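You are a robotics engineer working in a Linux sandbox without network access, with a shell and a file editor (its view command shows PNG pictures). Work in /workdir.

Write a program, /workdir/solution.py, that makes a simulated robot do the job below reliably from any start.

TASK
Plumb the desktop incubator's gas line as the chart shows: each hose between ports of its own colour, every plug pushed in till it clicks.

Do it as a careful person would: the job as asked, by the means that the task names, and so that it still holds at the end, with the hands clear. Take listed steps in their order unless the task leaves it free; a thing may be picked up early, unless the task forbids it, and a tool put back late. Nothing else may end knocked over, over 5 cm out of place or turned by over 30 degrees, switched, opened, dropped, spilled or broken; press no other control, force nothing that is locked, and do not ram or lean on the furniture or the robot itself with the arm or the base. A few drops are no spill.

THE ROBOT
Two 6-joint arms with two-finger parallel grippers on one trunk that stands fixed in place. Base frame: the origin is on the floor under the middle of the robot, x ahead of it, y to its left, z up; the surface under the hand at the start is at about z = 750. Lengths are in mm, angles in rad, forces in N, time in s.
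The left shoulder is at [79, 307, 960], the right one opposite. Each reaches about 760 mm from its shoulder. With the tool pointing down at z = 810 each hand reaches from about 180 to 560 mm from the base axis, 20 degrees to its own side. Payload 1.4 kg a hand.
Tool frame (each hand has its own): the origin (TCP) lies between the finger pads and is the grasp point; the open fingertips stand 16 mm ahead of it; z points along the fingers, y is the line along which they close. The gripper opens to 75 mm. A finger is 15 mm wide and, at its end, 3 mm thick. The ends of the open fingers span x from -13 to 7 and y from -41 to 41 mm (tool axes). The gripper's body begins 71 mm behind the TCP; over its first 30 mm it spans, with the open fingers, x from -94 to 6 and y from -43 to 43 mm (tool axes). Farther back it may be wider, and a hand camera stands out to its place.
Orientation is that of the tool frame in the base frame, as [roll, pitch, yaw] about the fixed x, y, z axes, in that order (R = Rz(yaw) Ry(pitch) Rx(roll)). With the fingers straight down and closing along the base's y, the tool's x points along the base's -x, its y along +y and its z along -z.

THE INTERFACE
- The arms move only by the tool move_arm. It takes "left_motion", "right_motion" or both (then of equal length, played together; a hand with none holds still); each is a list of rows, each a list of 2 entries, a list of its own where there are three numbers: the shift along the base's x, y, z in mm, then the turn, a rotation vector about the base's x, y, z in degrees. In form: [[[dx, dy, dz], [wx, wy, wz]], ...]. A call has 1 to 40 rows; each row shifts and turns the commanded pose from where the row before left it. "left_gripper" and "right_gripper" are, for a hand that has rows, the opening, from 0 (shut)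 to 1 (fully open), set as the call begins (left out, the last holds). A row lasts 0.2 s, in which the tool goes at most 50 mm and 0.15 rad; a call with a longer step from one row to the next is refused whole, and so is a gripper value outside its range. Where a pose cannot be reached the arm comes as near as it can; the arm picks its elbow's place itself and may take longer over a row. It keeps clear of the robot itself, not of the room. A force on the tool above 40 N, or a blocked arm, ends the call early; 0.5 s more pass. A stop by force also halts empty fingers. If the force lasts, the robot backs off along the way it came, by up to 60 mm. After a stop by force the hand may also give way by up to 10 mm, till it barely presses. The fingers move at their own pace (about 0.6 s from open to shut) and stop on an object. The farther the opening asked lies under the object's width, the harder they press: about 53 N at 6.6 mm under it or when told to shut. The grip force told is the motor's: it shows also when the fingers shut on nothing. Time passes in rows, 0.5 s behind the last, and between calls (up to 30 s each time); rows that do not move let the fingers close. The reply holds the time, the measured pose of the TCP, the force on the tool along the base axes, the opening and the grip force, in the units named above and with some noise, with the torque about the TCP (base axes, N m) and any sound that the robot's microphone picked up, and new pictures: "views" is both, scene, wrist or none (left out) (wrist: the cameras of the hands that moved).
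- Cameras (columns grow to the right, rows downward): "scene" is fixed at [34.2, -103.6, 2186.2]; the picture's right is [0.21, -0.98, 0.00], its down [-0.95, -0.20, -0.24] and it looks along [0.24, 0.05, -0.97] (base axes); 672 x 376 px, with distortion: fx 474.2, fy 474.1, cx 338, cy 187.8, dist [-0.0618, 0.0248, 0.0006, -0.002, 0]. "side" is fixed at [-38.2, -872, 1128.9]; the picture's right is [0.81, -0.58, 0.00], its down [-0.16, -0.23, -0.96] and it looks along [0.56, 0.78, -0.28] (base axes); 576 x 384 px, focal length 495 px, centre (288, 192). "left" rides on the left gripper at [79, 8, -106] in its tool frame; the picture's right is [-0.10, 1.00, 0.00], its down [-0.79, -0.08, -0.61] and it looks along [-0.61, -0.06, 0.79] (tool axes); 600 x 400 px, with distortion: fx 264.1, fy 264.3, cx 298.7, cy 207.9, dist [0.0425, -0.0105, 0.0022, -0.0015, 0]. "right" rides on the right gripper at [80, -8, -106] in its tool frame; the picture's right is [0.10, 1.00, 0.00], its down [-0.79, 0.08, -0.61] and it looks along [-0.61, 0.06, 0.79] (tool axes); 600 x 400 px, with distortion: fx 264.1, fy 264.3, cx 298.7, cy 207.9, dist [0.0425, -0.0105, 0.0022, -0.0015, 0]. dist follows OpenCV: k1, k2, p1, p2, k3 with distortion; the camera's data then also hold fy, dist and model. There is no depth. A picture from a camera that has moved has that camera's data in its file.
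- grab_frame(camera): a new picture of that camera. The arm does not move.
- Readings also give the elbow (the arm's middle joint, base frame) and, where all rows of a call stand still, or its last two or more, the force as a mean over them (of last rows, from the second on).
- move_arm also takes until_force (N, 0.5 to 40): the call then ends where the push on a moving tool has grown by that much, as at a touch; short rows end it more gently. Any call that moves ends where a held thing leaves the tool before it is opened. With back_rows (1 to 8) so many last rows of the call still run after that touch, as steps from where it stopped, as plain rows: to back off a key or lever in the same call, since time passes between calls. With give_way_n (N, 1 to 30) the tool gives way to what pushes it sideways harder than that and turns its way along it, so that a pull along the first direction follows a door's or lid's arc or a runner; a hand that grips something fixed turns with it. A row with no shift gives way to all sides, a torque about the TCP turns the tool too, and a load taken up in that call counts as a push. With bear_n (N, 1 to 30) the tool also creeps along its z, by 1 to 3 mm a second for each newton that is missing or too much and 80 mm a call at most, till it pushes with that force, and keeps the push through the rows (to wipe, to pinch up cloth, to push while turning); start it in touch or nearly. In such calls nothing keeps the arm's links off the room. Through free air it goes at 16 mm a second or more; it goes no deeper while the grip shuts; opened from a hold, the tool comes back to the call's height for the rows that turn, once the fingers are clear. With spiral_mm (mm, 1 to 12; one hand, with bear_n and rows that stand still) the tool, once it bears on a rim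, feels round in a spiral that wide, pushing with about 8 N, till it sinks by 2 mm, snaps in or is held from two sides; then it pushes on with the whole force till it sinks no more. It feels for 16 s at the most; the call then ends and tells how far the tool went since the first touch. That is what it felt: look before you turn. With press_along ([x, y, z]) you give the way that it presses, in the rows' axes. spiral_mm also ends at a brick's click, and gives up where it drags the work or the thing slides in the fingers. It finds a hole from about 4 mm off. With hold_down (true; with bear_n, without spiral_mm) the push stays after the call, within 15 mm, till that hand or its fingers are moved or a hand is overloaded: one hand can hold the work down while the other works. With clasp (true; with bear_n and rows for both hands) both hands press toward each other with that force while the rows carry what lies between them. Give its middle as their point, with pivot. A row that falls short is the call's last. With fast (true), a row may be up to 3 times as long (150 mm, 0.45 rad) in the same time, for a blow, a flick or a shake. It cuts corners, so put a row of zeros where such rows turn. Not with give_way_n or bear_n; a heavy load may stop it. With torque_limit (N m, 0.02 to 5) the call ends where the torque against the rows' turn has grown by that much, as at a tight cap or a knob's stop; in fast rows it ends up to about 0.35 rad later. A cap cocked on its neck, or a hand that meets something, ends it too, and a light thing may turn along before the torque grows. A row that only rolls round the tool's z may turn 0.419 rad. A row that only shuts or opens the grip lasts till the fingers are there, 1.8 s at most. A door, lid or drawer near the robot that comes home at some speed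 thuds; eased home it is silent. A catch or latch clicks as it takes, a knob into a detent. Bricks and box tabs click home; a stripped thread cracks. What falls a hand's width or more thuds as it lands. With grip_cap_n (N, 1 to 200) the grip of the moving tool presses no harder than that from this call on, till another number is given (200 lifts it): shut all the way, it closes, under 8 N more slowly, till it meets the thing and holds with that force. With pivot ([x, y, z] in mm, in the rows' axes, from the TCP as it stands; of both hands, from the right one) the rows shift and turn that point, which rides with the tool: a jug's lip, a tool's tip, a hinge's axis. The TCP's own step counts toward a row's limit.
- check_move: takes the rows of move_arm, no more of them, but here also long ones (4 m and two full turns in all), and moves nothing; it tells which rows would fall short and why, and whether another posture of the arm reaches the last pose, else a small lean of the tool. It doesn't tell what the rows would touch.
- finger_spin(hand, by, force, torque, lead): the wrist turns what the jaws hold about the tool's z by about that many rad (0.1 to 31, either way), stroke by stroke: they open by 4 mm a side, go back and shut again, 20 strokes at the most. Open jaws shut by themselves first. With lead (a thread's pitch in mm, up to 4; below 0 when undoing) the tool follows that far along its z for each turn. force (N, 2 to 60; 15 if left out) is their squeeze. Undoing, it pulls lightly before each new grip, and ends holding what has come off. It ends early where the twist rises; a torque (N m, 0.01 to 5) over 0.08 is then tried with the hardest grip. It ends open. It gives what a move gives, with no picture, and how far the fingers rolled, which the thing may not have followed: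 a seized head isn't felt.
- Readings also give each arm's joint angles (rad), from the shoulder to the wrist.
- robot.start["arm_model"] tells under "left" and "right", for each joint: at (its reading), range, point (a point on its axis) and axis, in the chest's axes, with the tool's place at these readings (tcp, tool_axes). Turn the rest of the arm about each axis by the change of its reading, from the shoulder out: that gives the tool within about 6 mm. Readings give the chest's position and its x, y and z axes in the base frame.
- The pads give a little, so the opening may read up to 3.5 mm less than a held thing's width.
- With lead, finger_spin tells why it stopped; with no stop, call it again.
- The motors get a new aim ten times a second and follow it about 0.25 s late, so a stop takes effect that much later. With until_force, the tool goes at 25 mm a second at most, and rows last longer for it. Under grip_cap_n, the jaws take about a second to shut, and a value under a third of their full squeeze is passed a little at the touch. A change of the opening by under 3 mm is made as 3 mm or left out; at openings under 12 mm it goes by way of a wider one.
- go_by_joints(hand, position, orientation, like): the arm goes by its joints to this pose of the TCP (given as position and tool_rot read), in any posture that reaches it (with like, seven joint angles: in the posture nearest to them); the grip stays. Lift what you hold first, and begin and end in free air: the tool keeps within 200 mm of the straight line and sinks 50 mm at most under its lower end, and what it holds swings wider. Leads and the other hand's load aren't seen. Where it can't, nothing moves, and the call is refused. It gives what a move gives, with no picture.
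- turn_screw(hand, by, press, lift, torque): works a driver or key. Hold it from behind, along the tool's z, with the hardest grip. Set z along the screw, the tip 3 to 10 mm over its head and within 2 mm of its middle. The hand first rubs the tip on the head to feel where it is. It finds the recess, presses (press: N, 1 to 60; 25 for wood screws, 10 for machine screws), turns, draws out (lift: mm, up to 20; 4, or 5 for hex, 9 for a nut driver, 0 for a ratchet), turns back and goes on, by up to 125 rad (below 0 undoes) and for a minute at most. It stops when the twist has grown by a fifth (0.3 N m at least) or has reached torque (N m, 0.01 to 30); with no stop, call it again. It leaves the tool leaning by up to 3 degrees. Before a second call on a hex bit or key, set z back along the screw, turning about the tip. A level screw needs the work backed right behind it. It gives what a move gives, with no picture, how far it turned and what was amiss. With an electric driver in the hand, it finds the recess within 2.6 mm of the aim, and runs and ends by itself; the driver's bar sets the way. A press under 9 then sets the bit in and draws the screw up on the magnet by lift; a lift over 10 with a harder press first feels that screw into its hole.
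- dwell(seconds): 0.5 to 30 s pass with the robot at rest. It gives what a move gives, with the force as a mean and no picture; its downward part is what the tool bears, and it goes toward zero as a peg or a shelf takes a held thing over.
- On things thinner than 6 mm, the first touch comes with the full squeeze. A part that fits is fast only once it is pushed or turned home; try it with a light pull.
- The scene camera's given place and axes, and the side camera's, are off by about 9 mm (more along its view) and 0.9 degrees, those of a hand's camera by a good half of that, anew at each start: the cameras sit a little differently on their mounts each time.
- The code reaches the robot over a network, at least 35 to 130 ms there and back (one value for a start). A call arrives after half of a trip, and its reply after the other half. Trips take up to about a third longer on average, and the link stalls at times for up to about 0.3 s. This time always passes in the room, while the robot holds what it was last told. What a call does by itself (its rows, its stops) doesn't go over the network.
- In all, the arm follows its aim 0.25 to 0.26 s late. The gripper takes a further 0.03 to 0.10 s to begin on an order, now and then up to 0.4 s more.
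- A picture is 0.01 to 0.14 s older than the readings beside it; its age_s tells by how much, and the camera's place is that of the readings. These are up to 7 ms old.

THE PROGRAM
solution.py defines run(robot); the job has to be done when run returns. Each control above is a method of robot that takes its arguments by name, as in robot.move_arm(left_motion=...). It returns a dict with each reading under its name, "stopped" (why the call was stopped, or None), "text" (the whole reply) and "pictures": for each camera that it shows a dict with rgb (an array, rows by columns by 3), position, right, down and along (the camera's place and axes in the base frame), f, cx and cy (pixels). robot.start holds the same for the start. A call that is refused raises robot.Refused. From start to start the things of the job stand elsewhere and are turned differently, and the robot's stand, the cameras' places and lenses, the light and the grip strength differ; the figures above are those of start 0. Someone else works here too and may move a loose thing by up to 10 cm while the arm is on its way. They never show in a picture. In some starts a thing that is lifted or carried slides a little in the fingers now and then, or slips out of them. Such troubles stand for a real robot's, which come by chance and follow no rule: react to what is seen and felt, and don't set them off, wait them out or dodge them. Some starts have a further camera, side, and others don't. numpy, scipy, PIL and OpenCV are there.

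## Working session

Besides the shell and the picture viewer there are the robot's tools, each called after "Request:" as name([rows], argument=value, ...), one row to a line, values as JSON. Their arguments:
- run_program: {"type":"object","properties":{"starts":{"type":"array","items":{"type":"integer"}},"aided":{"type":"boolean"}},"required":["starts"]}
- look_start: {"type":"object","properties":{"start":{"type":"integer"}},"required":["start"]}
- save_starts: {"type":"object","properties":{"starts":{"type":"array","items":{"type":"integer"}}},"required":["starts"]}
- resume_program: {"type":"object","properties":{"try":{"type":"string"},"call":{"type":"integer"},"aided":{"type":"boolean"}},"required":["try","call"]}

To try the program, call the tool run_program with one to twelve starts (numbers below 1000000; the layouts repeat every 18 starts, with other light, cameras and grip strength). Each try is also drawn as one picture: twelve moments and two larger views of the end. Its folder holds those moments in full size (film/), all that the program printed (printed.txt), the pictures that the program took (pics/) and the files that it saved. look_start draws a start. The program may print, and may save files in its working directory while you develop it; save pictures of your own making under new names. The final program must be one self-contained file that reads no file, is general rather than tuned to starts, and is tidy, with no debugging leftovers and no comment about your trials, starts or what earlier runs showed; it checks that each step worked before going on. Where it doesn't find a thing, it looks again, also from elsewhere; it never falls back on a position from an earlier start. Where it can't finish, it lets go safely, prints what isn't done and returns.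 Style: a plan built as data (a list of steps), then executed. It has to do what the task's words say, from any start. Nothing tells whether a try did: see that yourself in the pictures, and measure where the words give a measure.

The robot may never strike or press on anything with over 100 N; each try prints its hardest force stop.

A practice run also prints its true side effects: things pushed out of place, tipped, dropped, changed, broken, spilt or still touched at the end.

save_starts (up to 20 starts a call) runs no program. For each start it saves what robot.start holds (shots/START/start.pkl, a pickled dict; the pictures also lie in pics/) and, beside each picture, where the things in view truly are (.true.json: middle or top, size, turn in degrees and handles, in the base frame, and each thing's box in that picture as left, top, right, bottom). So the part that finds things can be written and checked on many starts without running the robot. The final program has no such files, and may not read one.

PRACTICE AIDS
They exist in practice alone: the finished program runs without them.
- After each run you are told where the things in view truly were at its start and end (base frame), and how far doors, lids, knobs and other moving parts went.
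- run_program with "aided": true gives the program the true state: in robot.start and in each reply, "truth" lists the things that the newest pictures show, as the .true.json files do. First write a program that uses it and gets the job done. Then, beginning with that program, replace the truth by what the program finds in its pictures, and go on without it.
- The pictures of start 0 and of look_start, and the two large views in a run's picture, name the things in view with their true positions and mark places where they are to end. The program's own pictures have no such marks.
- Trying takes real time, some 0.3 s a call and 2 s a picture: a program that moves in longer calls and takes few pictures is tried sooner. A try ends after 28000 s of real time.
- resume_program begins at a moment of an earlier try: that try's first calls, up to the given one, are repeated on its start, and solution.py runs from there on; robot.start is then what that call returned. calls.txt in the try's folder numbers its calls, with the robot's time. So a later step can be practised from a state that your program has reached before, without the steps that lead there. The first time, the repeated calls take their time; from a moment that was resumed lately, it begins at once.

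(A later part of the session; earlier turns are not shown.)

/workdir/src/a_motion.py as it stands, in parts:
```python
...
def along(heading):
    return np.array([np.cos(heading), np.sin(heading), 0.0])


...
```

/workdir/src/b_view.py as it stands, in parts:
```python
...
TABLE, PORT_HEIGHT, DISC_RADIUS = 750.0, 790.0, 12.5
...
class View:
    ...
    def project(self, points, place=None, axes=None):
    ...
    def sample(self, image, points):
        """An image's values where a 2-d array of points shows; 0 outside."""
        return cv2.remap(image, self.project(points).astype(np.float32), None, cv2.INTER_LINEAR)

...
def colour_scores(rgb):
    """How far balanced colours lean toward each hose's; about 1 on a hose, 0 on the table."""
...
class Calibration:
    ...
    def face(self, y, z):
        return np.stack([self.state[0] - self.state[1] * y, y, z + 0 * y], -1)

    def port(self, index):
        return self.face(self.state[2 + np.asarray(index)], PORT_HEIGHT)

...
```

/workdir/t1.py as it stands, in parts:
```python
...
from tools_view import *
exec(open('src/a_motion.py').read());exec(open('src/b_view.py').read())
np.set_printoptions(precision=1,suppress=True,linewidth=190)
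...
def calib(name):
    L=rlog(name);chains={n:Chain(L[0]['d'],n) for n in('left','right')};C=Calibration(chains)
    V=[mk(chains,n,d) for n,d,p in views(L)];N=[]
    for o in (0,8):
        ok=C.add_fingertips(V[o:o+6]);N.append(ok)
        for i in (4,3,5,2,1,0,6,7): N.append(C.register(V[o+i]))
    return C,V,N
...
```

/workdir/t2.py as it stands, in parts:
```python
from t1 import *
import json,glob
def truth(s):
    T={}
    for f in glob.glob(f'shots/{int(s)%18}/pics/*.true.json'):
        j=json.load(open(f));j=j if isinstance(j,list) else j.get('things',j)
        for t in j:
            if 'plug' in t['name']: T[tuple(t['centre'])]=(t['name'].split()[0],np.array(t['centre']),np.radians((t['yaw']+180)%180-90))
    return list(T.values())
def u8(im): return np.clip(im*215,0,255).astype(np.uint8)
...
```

View /workdir/tmp/a.png

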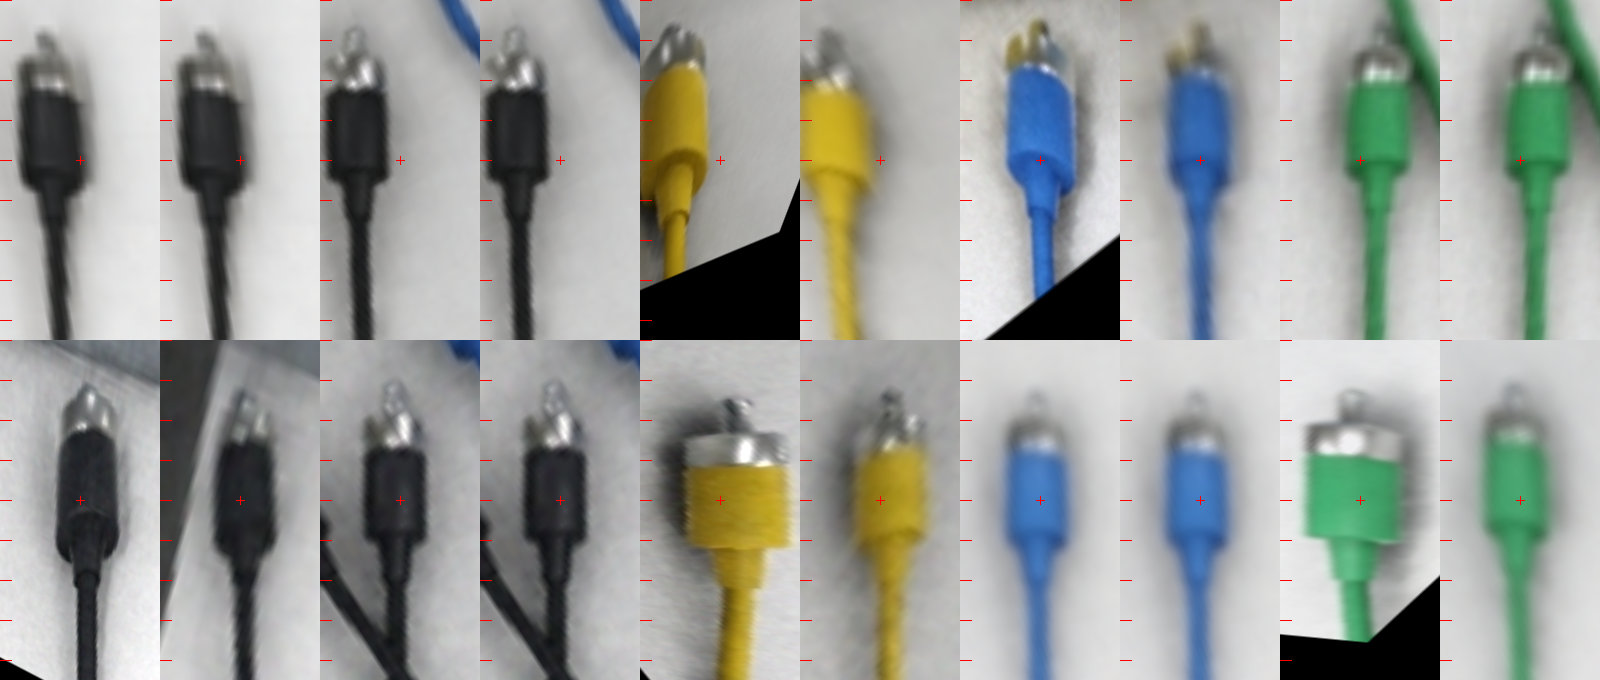

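```bash
cd /workdir && cat > src/c_plugs.py <<'E'


# ---------------------------------------------------------------- plugs and hoses

PLUG_RADIUS, PLUG_TIP, PLUG_TAIL = 8.0, 27.0, 20.0     # tip and tail: from the middle of its body
HOSE_LENGTH = 360.0                                    # from tail to tail
PLUG_HEIGHT = TABLE + PLUG_RADIUS


@dataclass(eq=False)
class Plug:
    colour: str
    place: np.ndarray
    heading: float
    score: float


def hose_images(view):
    """For each hose colour, how much each pixel looks like it (0 to 1)."""
    light = cv2.blur(cv2.dilate(view.rgb.min(2), np.ones((61, 61))), (41, 41))
    scores = colour_scores(view.rgb / np.maximum(light, 0.3)[..., None])
    scores["black"] -= 1.5 * np.maximum(0, np.max([scores[c] for c in ("yellow", "blue", "green")], 0) - 0.25)
    return {colour: np.clip(1.6 * score - 0.3, 0, 1) * view.free for colour, score in scores.items()}


def outline_scores(view, image, poses, margin):
    """How well a plug's outline at each pose (x, y, heading) parts its colour from the rest."""
    middle = np.c_[poses[:, :2], np.full(len(poses), PLUG_HEIGHT)]
    axis = np.c_[np.cos(poses[:, 2]), np.sin(poses[:, 2]), np.zeros(len(poses))]
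    sight = view.place - middle
    sight /= np.linalg.norm(sight, axis=1, keepdims=True)
    side = np.cross(axis, sight)
    slant = np.linalg.norm(side, axis=1, keepdims=True)
    side /= slant
    facing = np.cross(side, axis)
    rear = facing * np.sign((sight * axis).sum(1, keepdims=True))
    edges = [(s * axis + k * r * side, k * side) for k in (1, -1)
             for s, r in ((-8, 8), (-4, 8), (0, 8), (4, 8), (8, 8))]
    edges += [(10 * axis + 8 * (np.sin(a) * side + np.cos(a) * facing), axis / slant) for a in np.linspace(-0.8, 0.8, 6)]
    edges += [(-10 * axis + 8 * (np.sin(a) * side + np.cos(a) * rear), 0.7 * (np.sign(a) * side - axis / slant))
              for a in (-1.0, -0.8, 0.8, 1.0)]
    edges += [(s * axis + k * r * side, k * side) for k in (1, -1) for s, r in ((-20, 3.3), (-25, 2.5), (-30, 2.5))]
    points, normals = (np.stack(part, 1) for part in zip(*edges))
    points = points + middle[:, None]
    inside, outside = (view.sample(image, points + k * margin * normals) for k in (-1, 1))
    return (inside - outside * (1 + 0.5 * (inside < outside))).mean(1)


def fit_plug(view, image, colour, guess):
    """The plug whose outline fits best near a guess (x, y, heading)."""
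    pose, steps = np.array(guess, float), np.mgrid[-2:3, -2:3, -2:3].reshape(3, -1).T
    for size, margin in ((1.6, 2.5), (0.8, 2.0), (0.35, 1.6)):
        poses = pose + steps * size * [1, 1, 0.06]
        pose = poses[outline_scores(view, image, poses, margin).argmax()]
    return Plug(colour, np.r_[pose[:2], PLUG_HEIGHT], (pose[2] + np.pi) % (2 * np.pi) - np.pi,
                outline_scores(view, image, pose[None], 2.2)[0])


def table_grid(step):
    x, y = np.mgrid[120:620:step, -700:700:step]
    return np.stack([x, y, np.full(x.shape, PLUG_HEIGHT)], -1).astype(float)


def find_plugs(view, calibration, colours):
    """The plugs of these colours that a picture shows lying on the table."""
    grid, images, found = table_grid(2), hose_images(view), []
    reach = np.linalg.norm(grid - view.place, axis=2)
    room = calibration.face(grid[..., 1], 0)[..., 0] - grid[..., 0]
    usable = (room > 6) & (reach < 520) & (reach < 3.2 * (view.place[2] - PLUG_HEIGHT))
    seated = [view.project(calibration.port(port) - 19 * along(calibration.heading)) for port in calibration.plugged]
    turns = np.mgrid[-1:2, -1:2, 0:24].reshape(3, -1).T * [3, 3, np.pi / 12]
    for colour in colours:
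        thick = cv2.GaussianBlur(view.sample(images[colour], grid), None, 2.5) * usable
        for peak in np.argwhere((thick == ndimage.maximum_filter(thick, 5)) & (thick > 0.55)):
            poses = turns + np.r_[grid[tuple(peak)][:2], 0]
            scores = outline_scores(view, images[colour], poses, 3.0)
            if scores.max() > 0.25:
                plug = fit_plug(view, images[colour], colour, poses[scores.argmax()])
                pixel, size = view.project(plug.place), view.focal[0] / np.linalg.norm(plug.place - view.place)
                if plug.score > 0.3 and all(np.linalg.norm(pixel - other) > 9 * size for other in seated):
                    found.append(plug)
    return distinct(found)


def distinct(plugs):
    kept = []
    for plug in sorted(plugs, key=lambda plug: -plug.score):
        if all(np.linalg.norm(plug.place - other.place) > 13 for other in kept):
            kept.append(plug)
    return kept


def hose_map(views, colour):
    """Top view, 1 mm a cell, of where hose of a colour lies; 0.5 where nothing was seen."""
    grid = table_grid(1) - 5 * Z
    total, weight = np.full(grid.shape[:2], 0.5e-3), np.full(grid.shape[:2], 1e-3)
    for view in views:
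        share = (view.sample(view.free, grid) > 0.99) * (250 / np.linalg.norm(grid - view.place, axis=2)) ** 6
        total, weight = total + share * view.sample(hose_images(view)[colour], grid), weight + share
    return cv2.GaussianBlur(total / weight, None, 1.2)


def trace(chart, plug, others):
    """Cost of the best smooth way of a hose's length from a plug's tail to each other plug's."""
    origin, step = table_grid(100)[0, 0, :2], 5.0
    bends = np.array([-0.36, -0.22, -0.11, -0.04, 0, 0.04, 0.11, 0.22, 0.36])
    place = (plug.place - PLUG_TAIL * along(plug.heading))[None, :2]
    heading, cost, best = np.array([plug.heading + np.pi]), np.zeros(1), np.full(len(others), 99.0)
    for length in np.arange(step, HOSE_LENGTH + 40, step):
        heading = (heading[:, None] + bends).ravel()
        place = np.repeat(place, len(bends), 0) + step * np.c_[np.cos(heading), np.sin(heading)]
        seen = ndimage.map_coordinates(chart, (place - origin).T, order=1, cval=0.5)
        cost = (cost[:, None] + 5 * bends ** 2).ravel() + 2 * np.maximum(0, 0.8 - seen) ** 2
        order = np.argsort(cost)
        cells = np.round(np.c_[place / 2, heading / 0.12])[order] @ [1e7, 1e3, 1]
        keep = order[np.sort(np.unique(cells, return_index=True)[1])[:2500]]
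        place, heading, cost = place[keep], heading[keep], cost[keep]
        for k, other in enumerate(others):
            miss = np.linalg.norm(place - (other.place - PLUG_TAIL * along(other.heading))[:2], axis=1)
            total = cost + (miss / 5) ** 2 + 8 * (1 - np.cos(heading - other.heading))
            best[k] = min(best[k], total.min() + ((length - HOSE_LENGTH) / 12) ** 2)
    return best
E
sed -i '1i from dataclasses import dataclass\n' src/a_motion.py
sed -i "s#exec(open('src/b_view.py').read())#exec(open('src/b_view.py').read());exec(open('src/c_plugs.py').read())#" t1.py
cat > t3.py <<'E'
from t2 import *
COL=['black','yellow','blue','green']
for s in sys.argv[1:]:
    C,V,N=calib('012_start'+s);T=truth(s);t=time.time()
    D=[find_plugs(v,C,COL) for v in V];print(s,'time',round((time.time()-t)/16,2))
    A=[(i,p) for i,d in enumerate(D) for p in d]
    top=distinct([p for i,p in A if i%8<3])
    print('  top',len(top),[round(float(p.score),2) for p in top])
    good=distinct([p for i,p in A])[:14]
    for g in sorted(good,key=lambda p:-p.place[1]):
        m=[(i,p) for i,p in A if np.linalg.norm(p.place-g.place)<13]
        E=np.array([[*(p.place-g.place)[:2],np.degrees(p.heading-g.heading)] for i,p in m])
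        if np.abs(E[:,:2]).max()>3 or np.abs(E[:,2]).max()>9 or g.score<.6: print('  ',g.colour,g.place[:2],round(np.degrees(g.heading)),[(i,round(float(p.score),2),e.round().astype(int).tolist()) for (i,p),e in zip(m,E) if abs(e[:2]).max()>3 or abs(e[2])>9],round(g.score,2))
    print('  false',[(i,p.colour,p.place[:2].round().tolist(),round(float(p.score),2)) for i,p in A if all(np.linalg.norm(p.place-g.place)>=13 for g in good)])
E
python t3.py 0 3 5 7 10 11 14 15 16
```

```text
0 time 0.12
  top 28 [0.99, 0.99, 0.99, 0.98, 0.98, 0.98, 0.98, 0.98, 0.98, 0.96, 0.95, 0.94, 0.94, 0.93, 0.91, 0.91, 0.67, 0.66, 0.49, 0.48, 0.48, 0.47, 0.46, 0.46, 0.45, 0.45, 0.43, 0.32]
   black [406.8 330.8] -6 [(3, 0.52, [4, -1, 156])] 0.94
   yellow [473.5 215.7] -26 [(4, 0.81, [-1, -3, -5]), (10, 0.87, [-3, -6, 2]), (15, 0.99, [-3, -9, 1])] 1.0
   yellow [443.4 153.8] -23 [(0, 0.96, [2, 10, -2]), (2, 0.95, [4, 7, 0]), (3, 0.49, [9, 7, -53]), (4, 0.39, [11, 2, 195]), (5, 0.99, [3, 7, -2]), (6, 0.99, [4, 8, -2])] 0.99
   black [365.8  94.1] -34 [(0, 0.76, [3, 12, 0]), (1, 0.77, [5, 8, 3]), (2, 0.9, [5, 6, 1])] 0.94
   black [332.4  43.6] -34 [(1, 0.89, [6, 8, 2]), (2, 0.93, [6, 7, 3])] 0.95
   blue [476.6  -7. ] -7 [(4, 1.0, [-7, -4, -1]), (10, 0.97, [-4, -7, 2]), (11, 0.77, [-3, -8, 0]), (12, 1.0, [-5, -8, 0]), (13, 0.99, [-5, -7, -1]), (15, 1.0, [-3, -8, 2])] 1.0
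   blue [464.6 -75.1] -7 [(1, 0.54, [7, 9, 169]), (4, 0.58, [-5, 3, -168]), (7, 0.99, [6, 8, -3]), (14, 0.46, [2, -2, -157])] 1.0
   green [ 454.  -230.3] 8 [(7, 0.61, [1, 3, 36]), (9, 0.96, [-10, -7, 1]), (14, 0.85, [-10, -7, 2])] 0.99
   green [ 441.4 -236.9] 9 [(8, 0.57, [-6, -3, 3])] 1.0
   green [ 450.8 -298.2] 8 [(14, 0.84, [3, 1, 0])] 1.0
   blue [ 453.4 -443.8] -22 [(10, 0.57, [-4, 3, 175]), (11, 0.81, [-3, 1, -12])] 0.98
  false [(0, 'black', [414.0, 393.0], 0.9), (0, 'black', [387.0, 330.0], 0.49), (1, 'black', [414.0, 392.0], 0.9), (2, 'green', [378.0, -243.0], 0.91), (2, 'black', [412.0, 390.0], 0.91), (2, 'black', [354.0, 386.0], 0.47), (3, 'black', [416.0, 389.0], 0.6), (3, 'yellow', [507.0, -20.0], 0.36), (3, 'black', [505.0, 535.0], 0.33), (4, 'yellow', [511.0, -72.0], 0.46), (7, 'black', [481.0, -290.0], 0.41), (8, 'black', [202.0, -236.0], 0.67), (8, 'green', [269.0, -334.0], 0.43), (9, 'blue', [462.0, -15.0], 0.66), (9, 'green', [268.0, -330.0], 0.45), (10, 'yellow', [373.0, 259.0], 0.48), (10, 'yellow', [354.0, 269.0], 0.48), (10, 'yellow', [426.0, 220.0], 0.46), (10, 'yellow', [391.0, 169.0], 0.46), (10, 'yellow', [395.0, 249.0], 0.45), (10, 'black', [204.0, 175.0], 0.43), (10, 'yellow', [315.0, 282.0], 0.32), (15, 'black', [487.0, 196.0], 0.38), (15, 'black', [451.0, 143.0], 0.35)]
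3 time 0.11
  top 39 [0.99, 0.99, 0.98, 0.98, 0.97, 0.97, 0.97, 0.96, 0.96, 0.96, 0.95, 0.95, 0.95, 0.94, 0.65, 0.64, 0.6, 0.58, 0.56, 0.53, 0.52, 0.51, 0.51, 0.51, 0.51, 0.5, 0.49, 0.48, 0.47, 0.47, 0.46, 0.46, 0.43, 0.41, 0.37, 0.34, 0.34, 0.32, 0.3]
   yellow [424.4 303.6] 17 [(0, 0.74, [0, 4, -2]), (3, 0.85, [-4, 5, 2])] 0.99
   yellow [440.2 247.8] 15 [(1, 0.83, [1, -4, -4]), (6, 0.65, [2, -2, 13]), (15, 0.73, [6, -1, 37])] 0.98
   black [503.4 223.5] -26 [(1, 0.95, [6, -4, 0]), (4, 0.97, [-4, 2, 1]), (6, 0.74, [4, -3, 0]), (15, 0.85, [3, -8, 1])] 0.98
   black [478.2 170. ] -26 [(1, 0.97, [4, -4, 1]), (4, 0.91, [-3, 2, 0]), (10, 0.9, [2, -3, 2]), (15, 0.84, [0, -9, 0])] 0.98
   blue [455.  101.1] 15 [(0, 0.97, [-3, 5, -3]), (3, 0.77, [-3, 4, -1]), (4, 0.65, [-4, 5, 1]), (6, 0.77, [0, 3, -10]), (7, 0.42, [7, 0, 151]), (15, 1.0, [-3, -3, -2])] 1.0
   blue [466.8  43.1] 12 [(2, 0.95, [4, -1, 1]), (3, 0.78, [2, 4, 2]), (4, 1.0, [-1, 5, 4]), (15, 0.99, [-1, -3, 2])] 1.0
   green [ 356.8 -144. ] 15 [(2, 0.97, [6, -3, 0]), (8, 0.97, [-1, -7, 2])] 0.99
   green [ 381.6 -206.3] 18 [(8, 0.82, [-7, -1, -4]), (9, 0.77, [-5, 3, -6]), (10, 0.87, [-7, 4, -1]), (13, 0.8, [-8, 1, -161])] 0.94
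   green [ 462.8 -216.8] -34 [(2, 0.93, [7, -1, -2])] 1.0
  false [(0, 'black', [231.0, 290.0], 0.53), (0, 'yellow', [335.0, 228.0], 0.51), (0, 'yellow', [361.0, 224.0], 0.47), (0, 'black', [253.0, 197.0], 0.46), (0, 'yellow', [386.0, 230.0], 0.46), (1, 'black', [231.0, 161.0], 0.6), (1, 'black', [246.0, 139.0], 0.51), (1, 'yellow', [400.0, 238.0], 0.48), (1, 'black', [246.0, 83.0], 0.48), (1, 'black', [234.0, 181.0], 0.41), (2, 'black', [486.0, 224.0], 0.56), (2, 'green', [326.0, -219.0], 0.51), (2, 'black', [412.0, 233.0], 0.5), (2, 'black', [246.0, 46.0], 0.36), (3, 'black', [420.0, 239.0], 0.55), (3, 'black', [525.0, 551.0], 0.43), (3, 'black', [565.0, 417.0], 0.4), (4, 'green', [513.0, -173.0], 0.43), (4, 'black', [559.0, 421.0], 0.42), (5, 'blue', [409.0, 84.0], 0.5), (5, 'blue', [424.0, 26.0], 0.46), (5, 'black', [415.0, 195.0], 0.45), (7, 'green', [392.0, -140.0], 0.47), (7, 'green', [420.0, -152.0], 0.46), (7, 'green', [422.0, -183.0], 0.32), (8, 'black', [239.0, -131.0], 0.65), (8, 'green', [312.0, -225.0], 0.64), (8, 'black', [228.0, -248.0], 0.37), (8, 'black', [217.0, -337.0], 0.34), (8, 'black', [221.0, -288.0], 0.3), (9, 'black', [242.0, -22.0], 0.58), (9, 'green', [316.0, -225.0], 0.55), (9, 'black', [240.0, -78.0], 0.51), (9, 'black', [220.0, -204.0], 0.34), (9, 'black', [243.0, -106.0], 0.32), (10, 'green', [313.0, -224.0], 0.53), (10, 'black', [242.0, 51.0], 0.52), (10, 'black', [419.0, 236.0], 0.49), (10, 'black', [242.0, 10.0], 0.49), (10, 'blue', [494.0, -272.0], 0.47), (10, 'black', [223.0, -51.0], 0.43), (10, 'black', [244.0, -85.0], 0.33), (15, 'blue', [379.0, 83.0], 0.55), (15, 'black', [549.0, 73.0], 0.44), (15, 'black', [455.0, 234.0], 0.38)]
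5 time 0.13
  top 37 [0.99, 0.99, 0.98, 0.98, 0.97, 0.97, 0.97, 0.97, 0.97, 0.96, 0.96, 0.96, 0.96, 0.95, 0.95, 0.92, 0.87, 0.52, 0.51, 0.5, 0.5, 0.48, 0.47, 0.47, 0.47, 0.47, 0.47, 0.46, 0.46, 0.44, 0.42, 0.38, 0.35, 0.34, 0.33, 0.33, 0.3]
   black [394.2 410.8] -18 [(0, 0.93, [3, 6, 1]), (3, 0.74, [8, 2, 165])] 0.97
   black [376.8 353.2] -18 [(0, 0.9, [3, 6, 1]), (3, 0.53, [10, 8, 110])] 0.99
   yellow [463.4 297.2] -21 [(2, 0.95, [-4, -1, 1]), (5, 1.0, [-4, 0, 0]), (6, 1.0, [-3, 0, 2])] 1.0
   yellow [441.  241.2] -22 [(4, 0.62, [0, -1, 194]), (10, 0.98, [-6, -10, 1])] 1.0
   blue [418.4  38.4] 45 [(4, 0.37, [7, -3, 40]), (13, 0.77, [-6, -7, 20])] 1.0
   blue [409.2  23.2] 44 [(9, 0.99, [1, 3, 0]), (13, 0.77, [3, 8, 21])] 1.0
   blue [471.8   6.2] 45 [(3, 0.58, [-4, 0, 6]), (4, 1.0, [-8, -2, 0]), (7, 1.0, [-3, 1, 3])] 0.96
   blue [462.8  -3.6] 45 [(2, 0.94, [9, 8, 1]), (3, 0.58, [5, 10, 6]), (4, 1.0, [1, 7, 0]), (7, 1.0, [6, 10, 3]), (13, 0.98, [-4, 0, 3]), (15, 1.0, [-4, -6, 0])] 1.0
   green [486.9 -80. ] -4 [(7, 0.99, [8, 5, 2]), (10, 0.96, [-3, -6, -2]), (12, 0.99, [1, -4, -1]), (13, 0.84, [-4, -4, -4]), (14, 0.98, [-2, -9, -4]), (15, 1.0, [-4, -10, -1])] 1.0
   green [ 476.6 -114.5] 8 [(7, 0.98, [8, 9, 0]), (10, 0.97, [-3, -3, 1]), (13, 0.85, [-5, -3, 4]), (14, 0.98, [-4, -7, 4]), (15, 0.99, [-5, -7, -2])] 1.0
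   green [ 444.  -261.6] 2 [(11, 0.99, [5, 8, -4]), (12, 0.77, [4, 6, -4])] 1.0
   green [ 445.6 -320.4] 3 [(11, 1.0, [5, 7, -5]), (12, 0.71, [5, 5, -182])] 1.0
   blue [ 504.2 -394. ] -6 [(8, 0.97, [2, -3, 0]), (11, 0.98, [7, 5, -3]), (12, 1.0, [6, 4, -4])] 1.0
   blue [ 497.6 -454.8] -9 [(11, 0.99, [6, 7, 0]), (13, 0.66, [-3, 2, 189])] 1.0
  false [(0, 'black', [470.0, 129.0], 0.91), (0, 'black', [439.0, 180.0], 0.87), (0, 'black', [202.0, 284.0], 0.51), (0, 'black', [237.0, 244.0], 0.5), (0, 'black', [237.0, 269.0], 0.47), (1, 'black', [442.0, 175.0], 0.95), (1, 'blue', [338.0, -53.0], 0.46), (1, 'black', [238.0, 140.0], 0.44), (1, 'black', [240.0, 459.0], 0.42), (1, 'black', [239.0, 167.0], 0.33), (1, 'black', [214.0, 167.0], 0.33), (2, 'black', [473.0, 122.0], 0.92), (2, 'black', [238.0, 142.0], 0.42), (2, 'black', [238.0, 72.0], 0.36), (3, 'black', [471.0, 123.0], 0.9), (3, 'black', [443.0, 175.0], 0.8), (3, 'black', [471.0, 552.0], 0.52), (3, 'yellow', [414.0, 321.0], 0.49), (3, 'yellow', [429.0, 317.0], 0.49), (3, 'black', [503.0, 551.0], 0.33), (4, 'black', [469.0, 121.0], 0.96), (4, 'black', [442.0, 174.0], 0.74), (5, 'black', [472.0, 127.0], 0.89), (5, 'black', [441.0, 178.0], 0.85), (5, 'black', [391.0, 145.0], 0.52), (5, 'black', [414.0, 109.0], 0.45), (6, 'black', [471.0, 127.0], 0.87), (6, 'black', [441.0, 178.0], 0.8), (7, 'black', [470.0, 122.0], 0.96), (7, 'green', [460.0, -246.0], 0.75), (7, 'blue', [433.0, -37.0], 0.48), (8, 'green', [459.0, -127.0], 0.52), (8, 'black', [227.0, -127.0], 0.47), (8, 'blue', [312.0, -144.0], 0.35), (8, 'black', [228.0, -170.0], 0.34), (9, 'black', [230.0, -45.0], 0.47), (9, 'black', [237.0, -14.0], 0.47), (10, 'black', [436.0, 164.0], 0.9), (10, 'black', [231.0, 66.0], 0.5), (10, 'yellow', [391.0, 253.0], 0.48), (10, 'yellow',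 [397.0, 235.0], 0.47), (10, 'yellow', [375.0, 240.0], 0.46), (10, 'black', [229.0, 20.0], 0.38), (10, 'black', [228.0, -140.0], 0.3), (11, 'blue', [404.0, -434.0], 0.49), (11, 'blue', [437.0, -422.0], 0.46), (11, 'blue', [424.0, -376.0], 0.45), (11, 'black', [503.0, -423.0], 0.34), (12, 'black', [504.0, -427.0], 0.33), (13, 'green', [388.0, -66.0], 0.48), (13, 'green', [416.0, -70.0], 0.48), (15, 'black', [436.0, 157.0], 0.78), (15, 'yellow', [435.0, 226.0], 0.76), (15, 'yellow', [459.0, 281.0], 0.76), (15, 'black', [464.0, 104.0], 0.72)]
7 time 0.11
  top 32 [0.99, 0.99, 0.97, 0.97, 0.97, 0.97, 0.96, 0.95, 0.95, 0.93, 0.93, 0.91, 0.89, 0.88, 0.6, 0.58, 0.57, 0.53, 0.51, 0.51, 0.5, 0.49, 0.48, 0.48, 0.47, 0.45, 0.43, 0.38, 0.37, 0.33, 0.32, 0.31]
   black [472.7 512.6] -14 [(3, 0.83, [4, 0, 2])] 0.97
   yellow [401.2 304.2] -24 [(6, 0.54, [1, 0, 176])] 1.0
   black [458.2 259.9] 12 [(1, 0.93, [0, -4, -9]), (2, 0.93, [-1, -5, -11]), (3, 0.94, [0, -4, -9]), (4, 0.93, [0, -4, -9]), (5, 0.95, [-1, -3, -9]), (6, 0.96, [-1, -5, -12])] 0.97
   black [459.8 198.4] 3 [(7, 0.55, [1, -7, -116])] 0.99
   blue [367.  120.5] 37 [(1, 0.98, [-2, -4, -3]), (2, 0.97, [-2, -5, -1])] 0.99
   blue [398.4  72.9] 41 [(1, 0.99, [-1, -3, -1]), (2, 0.98, [-1, -5, -1]), (7, 0.58, [0, -5, 23])] 1.0
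   green [474.4   2.4] -27 [(1, 0.93, [-2, -3, -1]), (2, 0.93, [-2, -4, 0]), (4, 0.99, [-3, -3, -2]), (5, 0.96, [-2, -4, -4]), (7, 0.99, [-4, -4, -1])] 1.0
   green [449.4 -52. ] -24 [(1, 0.95, [-3, -4, -3]), (4, 0.99, [-4, -4, -3]), (5, 0.94, [-3, -6, -7]), (7, 0.99, [-5, -5, -6]), (9, 0.58, [-12, 6, 0])] 1.0
   green [ 496.  -197.2] -3 [(2, 0.54, [-1, 0, -176]), (9, 0.89, [6, 8, 6]), (11, 0.98, [4, 4, 4]), (12, 0.97, [6, 4, 4]), (13, 0.98, [6, 8, 8]), (14, 0.98, [6, 8, 8]), (15, 0.98, [5, 7, 4])] 0.98
   green [ 504.  -253.2] 2 [(7, 0.97, [-6, -4, -3]), (9, 0.88, [2, 4, 1]), (13, 0.97, [2, 4, 3]), (14, 0.96, [1, 4, 1])] 0.98
   blue [ 496.2 -348.8] 23 [(9, 0.76, [2, 4, -8]), (13, 0.99, [2, 4, 0]), (14, 0.99, [1, 4, -4])] 1.0
   blue [ 519.4 -404. ] 23 [(13, 0.99, [2, 3, -2]), (14, 1.0, [2, 4, -3])] 1.0
  false [(0, 'black', [227.0, 208.0], 0.6), (0, 'blue', [303.0, 89.0], 0.49), (1, 'black', [227.0, 112.0], 0.53), (1, 'black', [226.0, 143.0], 0.33), (1, 'black', [209.0, 151.0], 0.31), (2, 'black', [233.0, 31.0], 0.43), (2, 'black', [208.0, 93.0], 0.37), (2, 'black', [207.0, 35.0], 0.32), (5, 'black', [373.0, 133.0], 0.4), (7, 'black', [536.0, -50.0], 0.47), (7, 'yellow', [547.0, 117.0], 0.43), (7, 'yellow', [548.0, 68.0], 0.42), (8, 'black', [373.0, -649.0], 0.51), (8, 'black', [230.0, -146.0], 0.5), (8, 'black', [434.0, -649.0], 0.48), (8, 'black', [465.0, -649.0], 0.48), (8, 'black', [307.0, -649.0], 0.47), (9, 'black', [234.0, -80.0], 0.51), (9, 'black', [214.0, -210.0], 0.38), (10, 'black', [226.0, -66.0], 0.57), (10, 'black', [224.0, -52.0], 0.45), (10, 'black', [228.0, 34.0], 0.43), (11, 'blue', [439.0, -376.0], 0.47), (11, 'blue', [393.0, -394.0], 0.43), (11, 'blue', [423.0, -446.0], 0.42), (15, 'black', [415.0, 200.0], 0.43)]
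10 time 0.13
  top 46 [0.99, 0.99, 0.99, 0.98, 0.97, 0.97, 0.97, 0.97, 0.95, 0.95, 0.93, 0.93, 0.92, 0.9, 0.73, 0.67, 0.63, 0.56, 0.55, 0.53, 0.53, 0.53, 0.53, 0.52, 0.52, 0.51, 0.48, 0.48, 0.47, 0.47, 0.46, 0.46, 0.46, 0.46, 0.44, 0.44, 0.44, 0.43, 0.42, 0.42, 0.42, 0.41, 0.38, 0.35, 0.35, 0.33]
   black [427.6 440.1] 11 [(3, 0.69, [-1, -1, 23])] 0.93
   black [434.8 379.2] 9 [(0, 0.87, [2, 3, 0]), (6, 0.64, [6, -3, -111])] 0.92
   yellow [461.2 299.2] 19 [(0, 0.59, [2, 4, -19])] 1.0
   black [421.2 132.5] 26 [(3, 0.64, [3, 2, 60]), (4, 0.56, [1, 2, 41]), (6, 0.62, [-3, 6, -157]), (10, 0.38, [-11, -5, -164])] 0.93
   black [429.  105.3] -11 [(3, 0.53, [-1, 6, -60]), (7, 0.7, [4, -1, 178])] 0.9
   blue [483.2   0. ] 4 [(3, 1.0, [5, 4, -1]), (4, 1.0, [4, 4, 0])] 1.0
   blue [486.8 -58.6] 5 [(4, 1.0, [4, 4, -2])] 1.0
   green [ 391.2 -125.7] -18 [(2, 0.98, [3, 0, -1])] 0.99
   green [ 393.6 -152.5] -6 [(7, 0.54, [2, 1, -95]), (14, 0.6, [3, 7, 113])] 0.99
   green [ 457.8 -227.7] -34 [(2, 0.95, [5, 1, -2])] 1.0
   green [ 430.8 -274.8] -34 [(7, 0.81, [1, 1, -15]), (12, 0.48, [0, -2, 179])] 1.0
   blue [ 452.9 -416.4] 17 [(10, 0.35, [-5, 7, 83])] 1.0
   blue [ 469.4 -473.6] 19 [(8, 0.98, [3, -1, -3]), (14, 0.62, [1, 9, 122])] 1.0
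  false [(0, 'black', [374.0, 122.0], 0.51), (0, 'black', [548.0, 333.0], 0.46), (0, 'black', [234.0, 175.0], 0.43), (0, 'black', [409.0, 123.0], 0.42), (0, 'black', [234.0, 241.0], 0.35), (1, 'black', [369.0, 114.0], 0.5), (1, 'black', [237.0, 119.0], 0.44), (1, 'black', [236.0, 69.0], 0.39), (2, 'black', [369.0, 110.0], 0.55), (2, 'yellow', [460.0, 242.0], 0.53), (2, 'green', [295.0, -136.0], 0.5), (2, 'green', [366.0, -148.0], 0.48), (2, 'green', [334.0, -141.0], 0.47), (2, 'black', [388.0, 117.0], 0.46), (2, 'black', [228.0, 108.0], 0.44), (2, 'black', [227.0, 93.0], 0.41), (2, 'black', [230.0, -26.0], 0.36), (3, 'black', [495.0, 557.0], 0.47), (3, 'black', [529.0, 559.0], 0.37), (4, 'black', [537.0, 368.0], 0.46), (4, 'black', [544.0, 428.0], 0.41), (5, 'blue', [431.0, -7.0], 0.43), (5, 'black', [413.0, 119.0], 0.39), (5, 'black', [544.0, 434.0], 0.37), (5, 'blue', [417.0, -61.0], 0.35), (7, 'yellow', [538.0, 34.0], 0.31), (8, 'black', [229.0, -116.0], 0.73), (8, 'green', [314.0, -145.0], 0.67), (8, 'green', [443.0, -218.0], 0.53), (8, 'green', [349.0, -149.0], 0.52), (8, 'green', [289.0, -146.0], 0.52), (8, 'green', [232.0, -156.0], 0.46), (8, 'green', [239.0, -102.0], 0.46), (8, 'black', [231.0, -169.0], 0.44), (8, 'black', [216.0, -371.0], 0.42), (9, 'black', [234.0, 65.0], 0.63), (9, 'blue', [436.0, -417.0], 0.55), (9, 'black', [228.0, -5.0], 0.53), (9, 'green', [375.0, -121.0], 0.53), (9, 'green', [326.0, -141.0], 0.51), (9, 'black', [356.0, 112.0], 0.51), (9, 'green', [351.0, -147.0], 0.5), (9, 'green', [284.0, -146.0], 0.5), (9, 'black', [233.0, 51.0], 0.48), (9, 'black', [219.0, -114.0], 0.44), (9, 'black', [228.0, -26.0], 0.42), (9, 'black', [228.0, -55.0], 0.35), (10, 'green', [324.0, -140.0], 0.64), (10, 'black', [361.0, 110.0], 0.56), (10, 'green', [353.0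, -146.0], 0.51), (10, 'black', [232.0, 147.0], 0.47), (10, 'green', [284.0, -144.0], 0.41), (10, 'black', [226.0, -152.0], 0.4), (10, 'black', [227.0, -100.0], 0.39), (10, 'black', [215.0, -67.0], 0.38), (10, 'black', [229.0, 75.0], 0.37), (10, 'black', [229.0, -132.0], 0.33), (11, 'black', [538.0, 39.0], 0.51), (11, 'black', [539.0, -253.0], 0.47), (11, 'black', [463.0, -444.0], 0.32), (12, 'black', [538.0, 38.0], 0.51), (13, 'green', [358.0, -151.0], 0.57), (13, 'blue', [384.0, -61.0], 0.51), (13, 'blue', [417.0, -57.0], 0.48), (13, 'blue', [431.0, 4.0], 0.48), (13, 'blue', [437.0, -54.0], 0.47), (13, 'blue', [419.0, -76.0], 0.47), (13, 'blue', [427.0, -16.0], 0.45), (15, 'yellow', [403.0, 216.0], 0.55), (15, 'black', [541.0, 40.0], 0.5), (15, 'yellow', [425.0, 206.0], 0.49), (15, 'black', [373.0, 105.0], 0.46), (15, 'black', [549.0, 210.0], 0.38), (15, 'black', [416.0, 106.0], 0.34)]
11 time 0.1
  top 20 [1.0, 1.0, 0.99, 0.99, 0.99, 0.99, 0.99, 0.99, 0.99, 0.98, 0.96, 0.92, 0.88, 0.81, 0.57, 0.52, 0.51, 0.5, 0.44, 0.42]
   black [441.5 386.8] 21 [(3, 0.89, [0, -4, -1])] 0.96
   black [462.6 328.8] 22 [(4, 0.49, [4, -2, -6]), (5, 0.66, [-3, 1, 4])] 0.93
   yellow [410.1 169.4] 26 [(0, 0.99, [-2, 4, -3]), (6, 0.61, [2, 2, 15]), (10, 0.96, [-1, 5, -1])] 1.0
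   black [365.   61.8] -4 [(0, 0.65, [-1, 4, -1]), (15, 0.57, [-1, -8, 22])] 0.81
   black [349.6  39. ] -37 [(1, 0.71, [2, -3, -2]), (2, 0.7, [2, -4, -3])] 0.88
   blue [379.2  -8. ] -9 [(7, 0.41, [6, -2, 148]), (15, 0.41, [0, 3, -10])] 1.0
   blue [369.4 -67.1] -10 [(7, 0.73, [0, 0, 21]), (8, 0.99, [-3, 0, 2])] 1.0
   green [ 396.8 -133.5] -9 [(8, 0.95, [-4, 2, 2]), (13, 0.92, [-2, 4, 1])] 0.99
   green [ 385.6 -188.7] -8 [(2, 0.99, [2, -4, -1])] 1.0
   green [ 416.4 -249.7] 8 [(8, 0.95, [-4, 4, 3]), (9, 0.93, [-2, 5, 2]), (10, 0.97, [-3, 3, 1]), (11, 0.52, [-4, 2, 170]), (13, 0.81, [-3, 5, 1]), (14, 0.54, [1, 5, -176])] 0.99
   green [ 424.4 -305.4] 9 [(14, 0.54, [5, 2, -183])] 0.98
   blue [ 430.4 -426.4] 26 [(11, 0.56, [-4, 4, -87])] 0.99
   blue [ 458.  -479.6] 26 [(11, 0.47, [-1, 12, 82])] 0.99
  false [(0, 'black', [345.0, 55.0], 0.42), (1, 'black', [308.0, 67.0], 0.51), (1, 'black', [340.0, 56.0], 0.51), (2, 'black', [306.0, 65.0], 0.52), (2, 'black', [337.0, 56.0], 0.46), (3, 'black', [480.0, 535.0], 0.41), (3, 'black', [504.0, 537.0], 0.34), (5, 'black', [420.0, 184.0], 0.54), (8, 'black', [195.0, -222.0], 0.5), (9, 'black', [328.0, 60.0], 0.52), (9, 'green', [379.0, -132.0], 0.51), (9, 'black', [298.0, 68.0], 0.49), (10, 'black', [331.0, 59.0], 0.57), (10, 'black', [299.0, 71.0], 0.51), (10, 'black', [205.0, 133.0], 0.44)]
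14 time 0.12
  top 44 [0.99, 0.98, 0.98, 0.97, 0.97, 0.97, 0.96, 0.96, 0.96, 0.95, 0.95, 0.94, 0.91, 0.89, 0.6, 0.59, 0.57, 0.57, 0.55, 0.53, 0.51, 0.5, 0.5, 0.49, 0.49, 0.48, 0.48, 0.47, 0.46, 0.46, 0.46, 0.45, 0.44, 0.43, 0.42, 0.41, 0.41, 0.37, 0.35, 0.35, 0.35, 0.35, 0.35, 0.32]
   black [507.3 393.3] 9 [(0, 0.89, [-5, 2, 2]), (5, 0.92, [-7, 1, 3]), (6, 0.82, [-7, -2, -1])] 0.93
   yellow [407.6 289.2] 3 [(0, 0.96, [-7, 0, 1]), (1, 0.95, [-6, -1, 1]), (2, 0.97, [-7, 0, 1]), (5, 0.42, [2, -5, 61]), (6, 0.71, [-5, -2, -174])] 1.0
   yellow [404.1 226.8] 4 [(3, 1.0, [6, 2, -1])] 1.0
   black [462.4 176. ] 6 [(0, 0.89, [4, 7, 3]), (1, 0.93, [5, 5, 3]), (3, 0.92, [11, 6, 4]), (4, 0.95, [11, 5, 1]), (5, 0.82, [3, 5, 2]), (6, 0.84, [4, 6, 6]), (7, 0.87, [5, 2, -1])] 0.96
   black [481.3 122.1] 6 [(0, 0.91, [-7, 2, 3]), (2, 0.95, [-6, -1, 4]), (5, 0.87, [-7, 0, 6]), (6, 0.77, [-7, 1, 7]), (7, 0.95, [-5, -2, 4])] 0.96
   black [470.7 112.7] 4 [(0, 0.91, [3, 12, 4]), (2, 0.95, [5, 9, 5]), (5, 0.87, [3, 9, 7]), (6, 0.77, [4, 11, 8]), (7, 0.95, [6, 8, 6])] 0.95
   blue [480.  50.] 6 [(3, 1.0, [6, 2, -3]), (4, 0.99, [5, 1, -3]), (6, 0.92, [4, 1, -8]), (15, 1.0, [-4, -5, -3])] 1.0
   blue [484.6 -11.1] 3 [(3, 0.99, [5, 3, 1]), (4, 0.99, [3, 2, -1]), (10, 0.94, [-5, -3, 0]), (13, 0.98, [-5, -3, 4]), (15, 0.98, [-6, -4, 1])] 0.99
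   green [394.8 -64.8] -13 [(9, 0.95, [-7, -2, 1]), (10, 0.96, [-8, -2, 1]), (13, 1.0, [-6, -4, 3]), (15, 0.92, [-6, -2, 0])] 1.0
   green [ 376.6 -127.1] -11 [(2, 0.98, [7, 3, -1]), (7, 0.86, [6, 2, -7]), (8, 0.96, [-3, 0, 0])] 1.0
   green [ 438.4 -173.7] -8 [(2, 0.96, [9, 2, -1]), (7, 0.99, [8, 1, -2]), (8, 0.92, [-4, -1, -1]), (11, 0.99, [6, 4, -1]), (12, 0.99, [7, 4, -1])] 1.0
   green [ 428.  -232.6] -9 [(2, 0.97, [11, 0, 0]), (7, 0.99, [9, 0, -3]), (11, 0.99, [7, 4, -2]), (12, 1.0, [8, 4, -2])] 1.0
   blue [ 464. -292.] -3 [(11, 1.0, [6, 6, -2]), (12, 1.0, [8, 6, -1])] 1.0
   blue [ 468.4 -346. ] -4 [(8, 0.94, [-11, -6, 0]), (9, 0.72, [-10, -4, 4]), (10, 0.96, [-10, -7, 0]), (13, 1.0, [-8, -6, 2]), (14, 0.99, [-10, -4, -1])] 1.0
  false [(0, 'black', [491.0, 454.0], 0.9), (0, 'black', [226.0, 214.0], 0.53), (0, 'yellow', [223.0, 279.0], 0.46), (0, 'black', [193.0, 270.0], 0.45), (0, 'yellow', [224.0, 229.0], 0.44), (0, 'black', [225.0, 186.0], 0.42), (0, 'black', [226.0, 242.0], 0.41), (0, 'black', [215.0, 352.0], 0.35), (0, 'black', [205.0, 281.0], 0.35), (0, 'black', [198.0, 333.0], 0.32), (1, 'black', [490.0, 455.0], 0.91), (1, 'black', [225.0, 117.0], 0.5), (1, 'black', [224.0, 82.0], 0.49), (1, 'yellow', [219.0, 229.0], 0.4), (1, 'black', [190.0, 146.0], 0.37), (2, 'black', [223.0, 48.0], 0.46), (2, 'black', [196.0, 32.0], 0.41), (2, 'black', [200.0, 88.0], 0.35), (3, 'black', [497.0, 452.0], 0.9), (3, 'black', [442.0, 383.0], 0.49), (3, 'black', [430.0, 444.0], 0.48), (4, 'yellow', [418.0, 230.0], 0.47), (5, 'black', [386.0, 183.0], 0.51), (5, 'black', [411.0, 168.0], 0.5), (5, 'black', [497.0, 452.0], 0.49), (5, 'black', [403.0, 106.0], 0.47), (5, 'black', [378.0, 120.0], 0.46), (5, 'black', [400.0, 124.0], 0.46), (5, 'blue', [430.0, 61.0], 0.46), (5, 'blue',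 [421.0, -16.0], 0.36), (5, 'blue', [383.0, 46.0], 0.35), (6, 'black', [488.0, 449.0], 0.77), (6, 'black', [413.0, 113.0], 0.55), (6, 'black', [551.0, 411.0], 0.38), (8, 'black', [220.0, -137.0], 0.57), (8, 'green', [221.0, -109.0], 0.48), (9, 'black', [218.0, -58.0], 0.59), (9, 'black', [219.0, -20.0], 0.55), (9, 'green', [352.0, -126.0], 0.51), (9, 'black', [173.0, -188.0], 0.35), (10, 'blue', [444.0, -288.0], 0.6), (10, 'black', [194.0, -100.0], 0.57), (10, 'black', [220.0, 68.0], 0.5), (10, 'black', [219.0, 24.0], 0.49), (10, 'black', [218.0, 7.0], 0.48), (10, 'black', [209.0, -72.0], 0.47), (10, 'black', [453.0, 121.0], 0.46), (10, 'green', [205.0, -86.0], 0.43), (10, 'black', [196.0, -34.0], 0.35), (13, 'blue', [474.0, 39.0], 0.54), (13, 'blue', [395.0, 39.0], 0.36), (15, 'black', [399.0, 168.0], 0.53), (15, 'black', [411.0, 110.0], 0.48), (15, 'black', [369.0, 98.0], 0.34)]
15 time 0.11
  top 40 [1.0, 0.99, 0.99, 0.99, 0.98, 0.98, 0.97, 0.97, 0.97, 0.96, 0.95, 0.86, 0.84, 0.83, 0.67, 0.59, 0.58, 0.56, 0.55, 0.53, 0.53, 0.52, 0.49, 0.49, 0.49, 0.48, 0.48, 0.48, 0.48, 0.48, 0.48, 0.47, 0.47, 0.46, 0.43, 0.41, 0.41, 0.41, 0.34, 0.33]
   black [390.8 318.8] 41 [(3, 0.7, [5, 0, -6])] 0.97
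   yellow [388.6 189. ] -31 [(1, 0.8, [2, -3, 0]), (5, 0.82, [2, -4, 1]), (10, 0.78, [0, -3, -2]), (15, 0.5, [-2, -6, 87])] 0.83
   yellow [371. 172.] -15 [(0, 0.84, [-2, 4, 0]), (15, 0.44, [-4, -12, -103])] 0.84
   black [484.4  79.5] -19 [(3, 0.8, [3, 2, -2]), (6, 0.92, [2, 4, 2]), (15, 0.95, [-4, -6, -3])] 0.98
   black [465.8  23.2] -19 [(10, 0.96, [-3, -1, 1]), (11, 0.73, [-3, -2, 3]), (12, 0.9, [-3, -2, 1]), (13, 0.94, [-2, -4, 3]), (15, 0.91, [-6, -6, -3])] 0.96
   blue [392.7 -12.9] 14 [(10, 0.98, [-3, 0, 0]), (13, 1.0, [-2, -4, 4]), (15, 1.0, [-4, -3, 1])] 1.0
   blue [407.5 -71.1] 14 [(10, 0.98, [-4, 0, 0]), (11, 0.43, [7, 3, -191]), (13, 1.0, [-2, -3, 3]), (15, 0.77, [-5, -2, 1])] 1.0
   green [ 415.2 -238.5] -20 [(2, 0.97, [5, -1, 0]), (7, 0.51, [9, 5, 121]), (11, 0.92, [1, 3, -2]), (12, 0.57, [4, 2, 177])] 1.0
   green [ 376.2 -305.6] -27 [(11, 0.6, [9, -3, 168])] 0.86
   green [ 509.4 -310. ] -22 [(12, 0.96, [3, 1, -2])] 0.99
   green [ 487.3 -364.4] -22 [(8, 0.95, [-3, -1, 0]), (10, 0.97, [-3, -1, -3]), (14, 0.99, [-4, 1, -1])] 1.0
   blue [ 473.3 -448.4] 3 [(11, 1.0, [3, 0, 0])] 1.0
  false [(0, 'black', [230.0, 272.0], 0.58), (0, 'black', [258.0, 223.0], 0.55), (0, 'black', [231.0, 254.0], 0.47), (0, 'yellow', [213.0, 276.0], 0.43), (0, 'black', [232.0, 217.0], 0.39), (1, 'black', [217.0, 243.0], 0.49), (1, 'black', [212.0, 211.0], 0.34), (2, 'green', [321.0, -269.0], 0.55), (2, 'yellow', [298.0, 239.0], 0.5), (2, 'green', [344.0, -298.0], 0.49), (2, 'black', [216.0, 63.0], 0.41), (3, 'black', [501.0, 526.0], 0.33), (3, 'black', [547.0, 527.0], 0.31), (4, 'black', [537.0, 12.0], 0.33), (5, 'black', [393.0, 45.0], 0.54), (7, 'black', [544.0, 14.0], 0.39), (8, 'black', [224.0, -110.0], 0.59), (8, 'green', [318.0, -277.0], 0.56), (8, 'black', [228.0, -142.0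], 0.53), (8, 'blue', [223.0, -61.0], 0.47), (8, 'blue', [228.0, -124.0], 0.33), (9, 'green', [334.0, -289.0], 0.67), (9, 'black', [226.0, -48.0], 0.53), (9, 'black', [226.0, -15.0], 0.48), (9, 'black', [220.0, -89.0], 0.34), (10, 'green', [327.0, -287.0], 0.55), (10, 'yellow', [304.0, 246.0], 0.52), (10, 'black', [226.0, 82.0], 0.49), (10, 'black', [205.0, -104.0], 0.49), (10, 'yellow', [257.0, 207.0], 0.48), (10, 'yellow', [267.0, 251.0], 0.48), (10, 'black', [218.0, -87.0], 0.48), (10, 'yellow', [234.0, 217.0], 0.48), (10, 'black', [226.0, 57.0], 0.48), (10, 'yellow', [343.0, 206.0], 0.46), (10, 'blue', [216.0, -67.0], 0.45), (10, 'black', [200.0, -59.0], 0.41), (10, 'green', [312.0, -267.0], 0.41), (10, 'black', [227.0, 228.0], 0.41), (10, 'black', [500.0, -293.0], 0.41), (12, 'black', [442.0, 97.0], 0.48), (13, 'blue', [355.0, -84.0], 0.53), (15, 'black', [397.0, 167.0], 0.54), (15, 'black', [363.0, 102.0], 0.53), (15, 'black', [435.0, 96.0], 0.49), (15, 'black', [420.0, 100.0], 0.49), (15, 'black', [397.0, 109.0], 0.46), (15, 'black', [414.0, 41.0], 0.46), (15, 'black', [435.0, 78.0], 0.46)]
16 time 0.11
  top 33 [0.99, 0.99, 0.99, 0.99, 0.99, 0.99, 0.98, 0.98, 0.98, 0.98, 0.97, 0.97, 0.97, 0.97, 0.96, 0.96, 0.96, 0.96, 0.96, 0.96, 0.9, 0.9, 0.88, 0.57, 0.55, 0.55, 0.54, 0.54, 0.52, 0.52, 0.5, 0.48, 0.38]
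   blue [460.  121.4] -18 [(0, 0.98, [1, 3, 0]), (3, 0.41, [6, 0, -155]), (4, 0.5, [1, -2, 191]), (6, 0.73, [5, 2, -20])] 1.0
   blue [451.4 100.9] -20 [(10, 0.97, [0, 3, 0])] 1.0
   blue [431.8  50.9] -22 [(10, 0.83, [-5, 6, 4])] 1.0
   green [418.8 -82.6] 24 [(13, 0.35, [-12, 2, -108])] 0.99
   green [398.8 -99.5] 29 [(8, 0.96, [-3, -2, -4])] 0.99
   green [ 438.8 -170.8] -15 [(8, 0.96, [-3, -1, 0]), (15, 0.44, [-1, -1, 178])] 1.0
   green [ 443.2 -227.7] -11 [(8, 0.96, [-3, -1, 0])] 1.0
  false [(0, 'black', [374.0, 454.0], 0.95), (0, 'black', [374.0, 394.0], 0.93), (0, 'black', [385.0, 194.0], 0.74), (0, 'black', [369.0, 137.0], 0.72), (0, 'blue', [432.0, 82.0], 0.55), (1, 'blue', [446.0, 71.0], 0.98), (1, 'black', [374.0, 392.0], 0.97), (1, 'black', [373.0, 451.0], 0.97), (1, 'black', [387.0, 190.0], 0.96), (1, 'black', [371.0, 133.0], 0.9), (2, 'blue', [445.0, 71.0], 0.98), (2, 'black', [386.0, 190.0], 0.96), (2, 'black', [370.0, 132.0], 0.9), (2, 'black', [372.0, 392.0], 0.78), (2, 'green', [338.0, -128.0], 0.54), (2, 'green', [291.0, -127.0], 0.5), (3, 'black', [517.0, 557.0], 0.45), (3, 'black', [520.0, 428.0], 0.43), (5, 'blue', [444.0, 69.0], 0.91), (5, 'black', [401.0, 190.0], 0.44), (7, 'black', [430.0, -61.0], 0.53), (7, 'blue', [453.0, 68.0], 0.46), (8, 'blue', [374.0, -392.0], 0.97), (8, 'blue', [401.0, -338.0], 0.57), (8, 'green', [324.0, -146.0], 0.54), (8, 'green', [253.0, -158.0], 0.52), (8, 'green', [291.0, -142.0], 0.52), (8, 'black', [186.0, -236.0], 0.48), (9, 'blue', [402.0, -337.0], 0.98), (9, 'blue', [376.0, -391.0], 0.97), (9, 'green', [401.0, -58.0], 0.96), (9, 'black', [195.0, -118.0], 0.57), (9, 'green', [278.0, -140.0], 0.52), (9, 'green', [256.0, -153.0], 0.47), (9, 'green', [324.0, -137.0], 0.44), (10, 'blue', [375.0, -390.0], 0.99), (10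, 'blue', [402.0, -336.0], 0.98), (10, 'green', [401.0, -56.0], 0.95), (10, 'black', [360.0, 118.0], 0.9), (10, 'black', [379.0, 175.0], 0.88), (10, 'green', [276.0, -137.0], 0.55), (10, 'green', [255.0, -151.0], 0.52), (10, 'green', [324.0, -135.0], 0.51), (10, 'black', [213.0, 163.0], 0.38), (11, 'blue', [417.0, -324.0], 0.92), (11, 'green', [451.0, -161.0], 0.92), (11, 'blue', [392.0, -374.0], 0.77), (12, 'green', [451.0, -161.0], 0.84), (13, 'green', [401.0, -58.0], 0.69), (14, 'blue', [402.0, -336.0], 0.5), (15, 'green', [400.0, -58.0], 0.69), (15, 'blue', [404.0, 122.0], 0.53), (15, 'blue', [401.0, 70.0], 0.49), (15, 'black', [501.0, 69.0], 0.48), (15, 'black', [462.0, 79.0], 0.44), (15, 'black', [511.0, 100.0], 0.34)]
```

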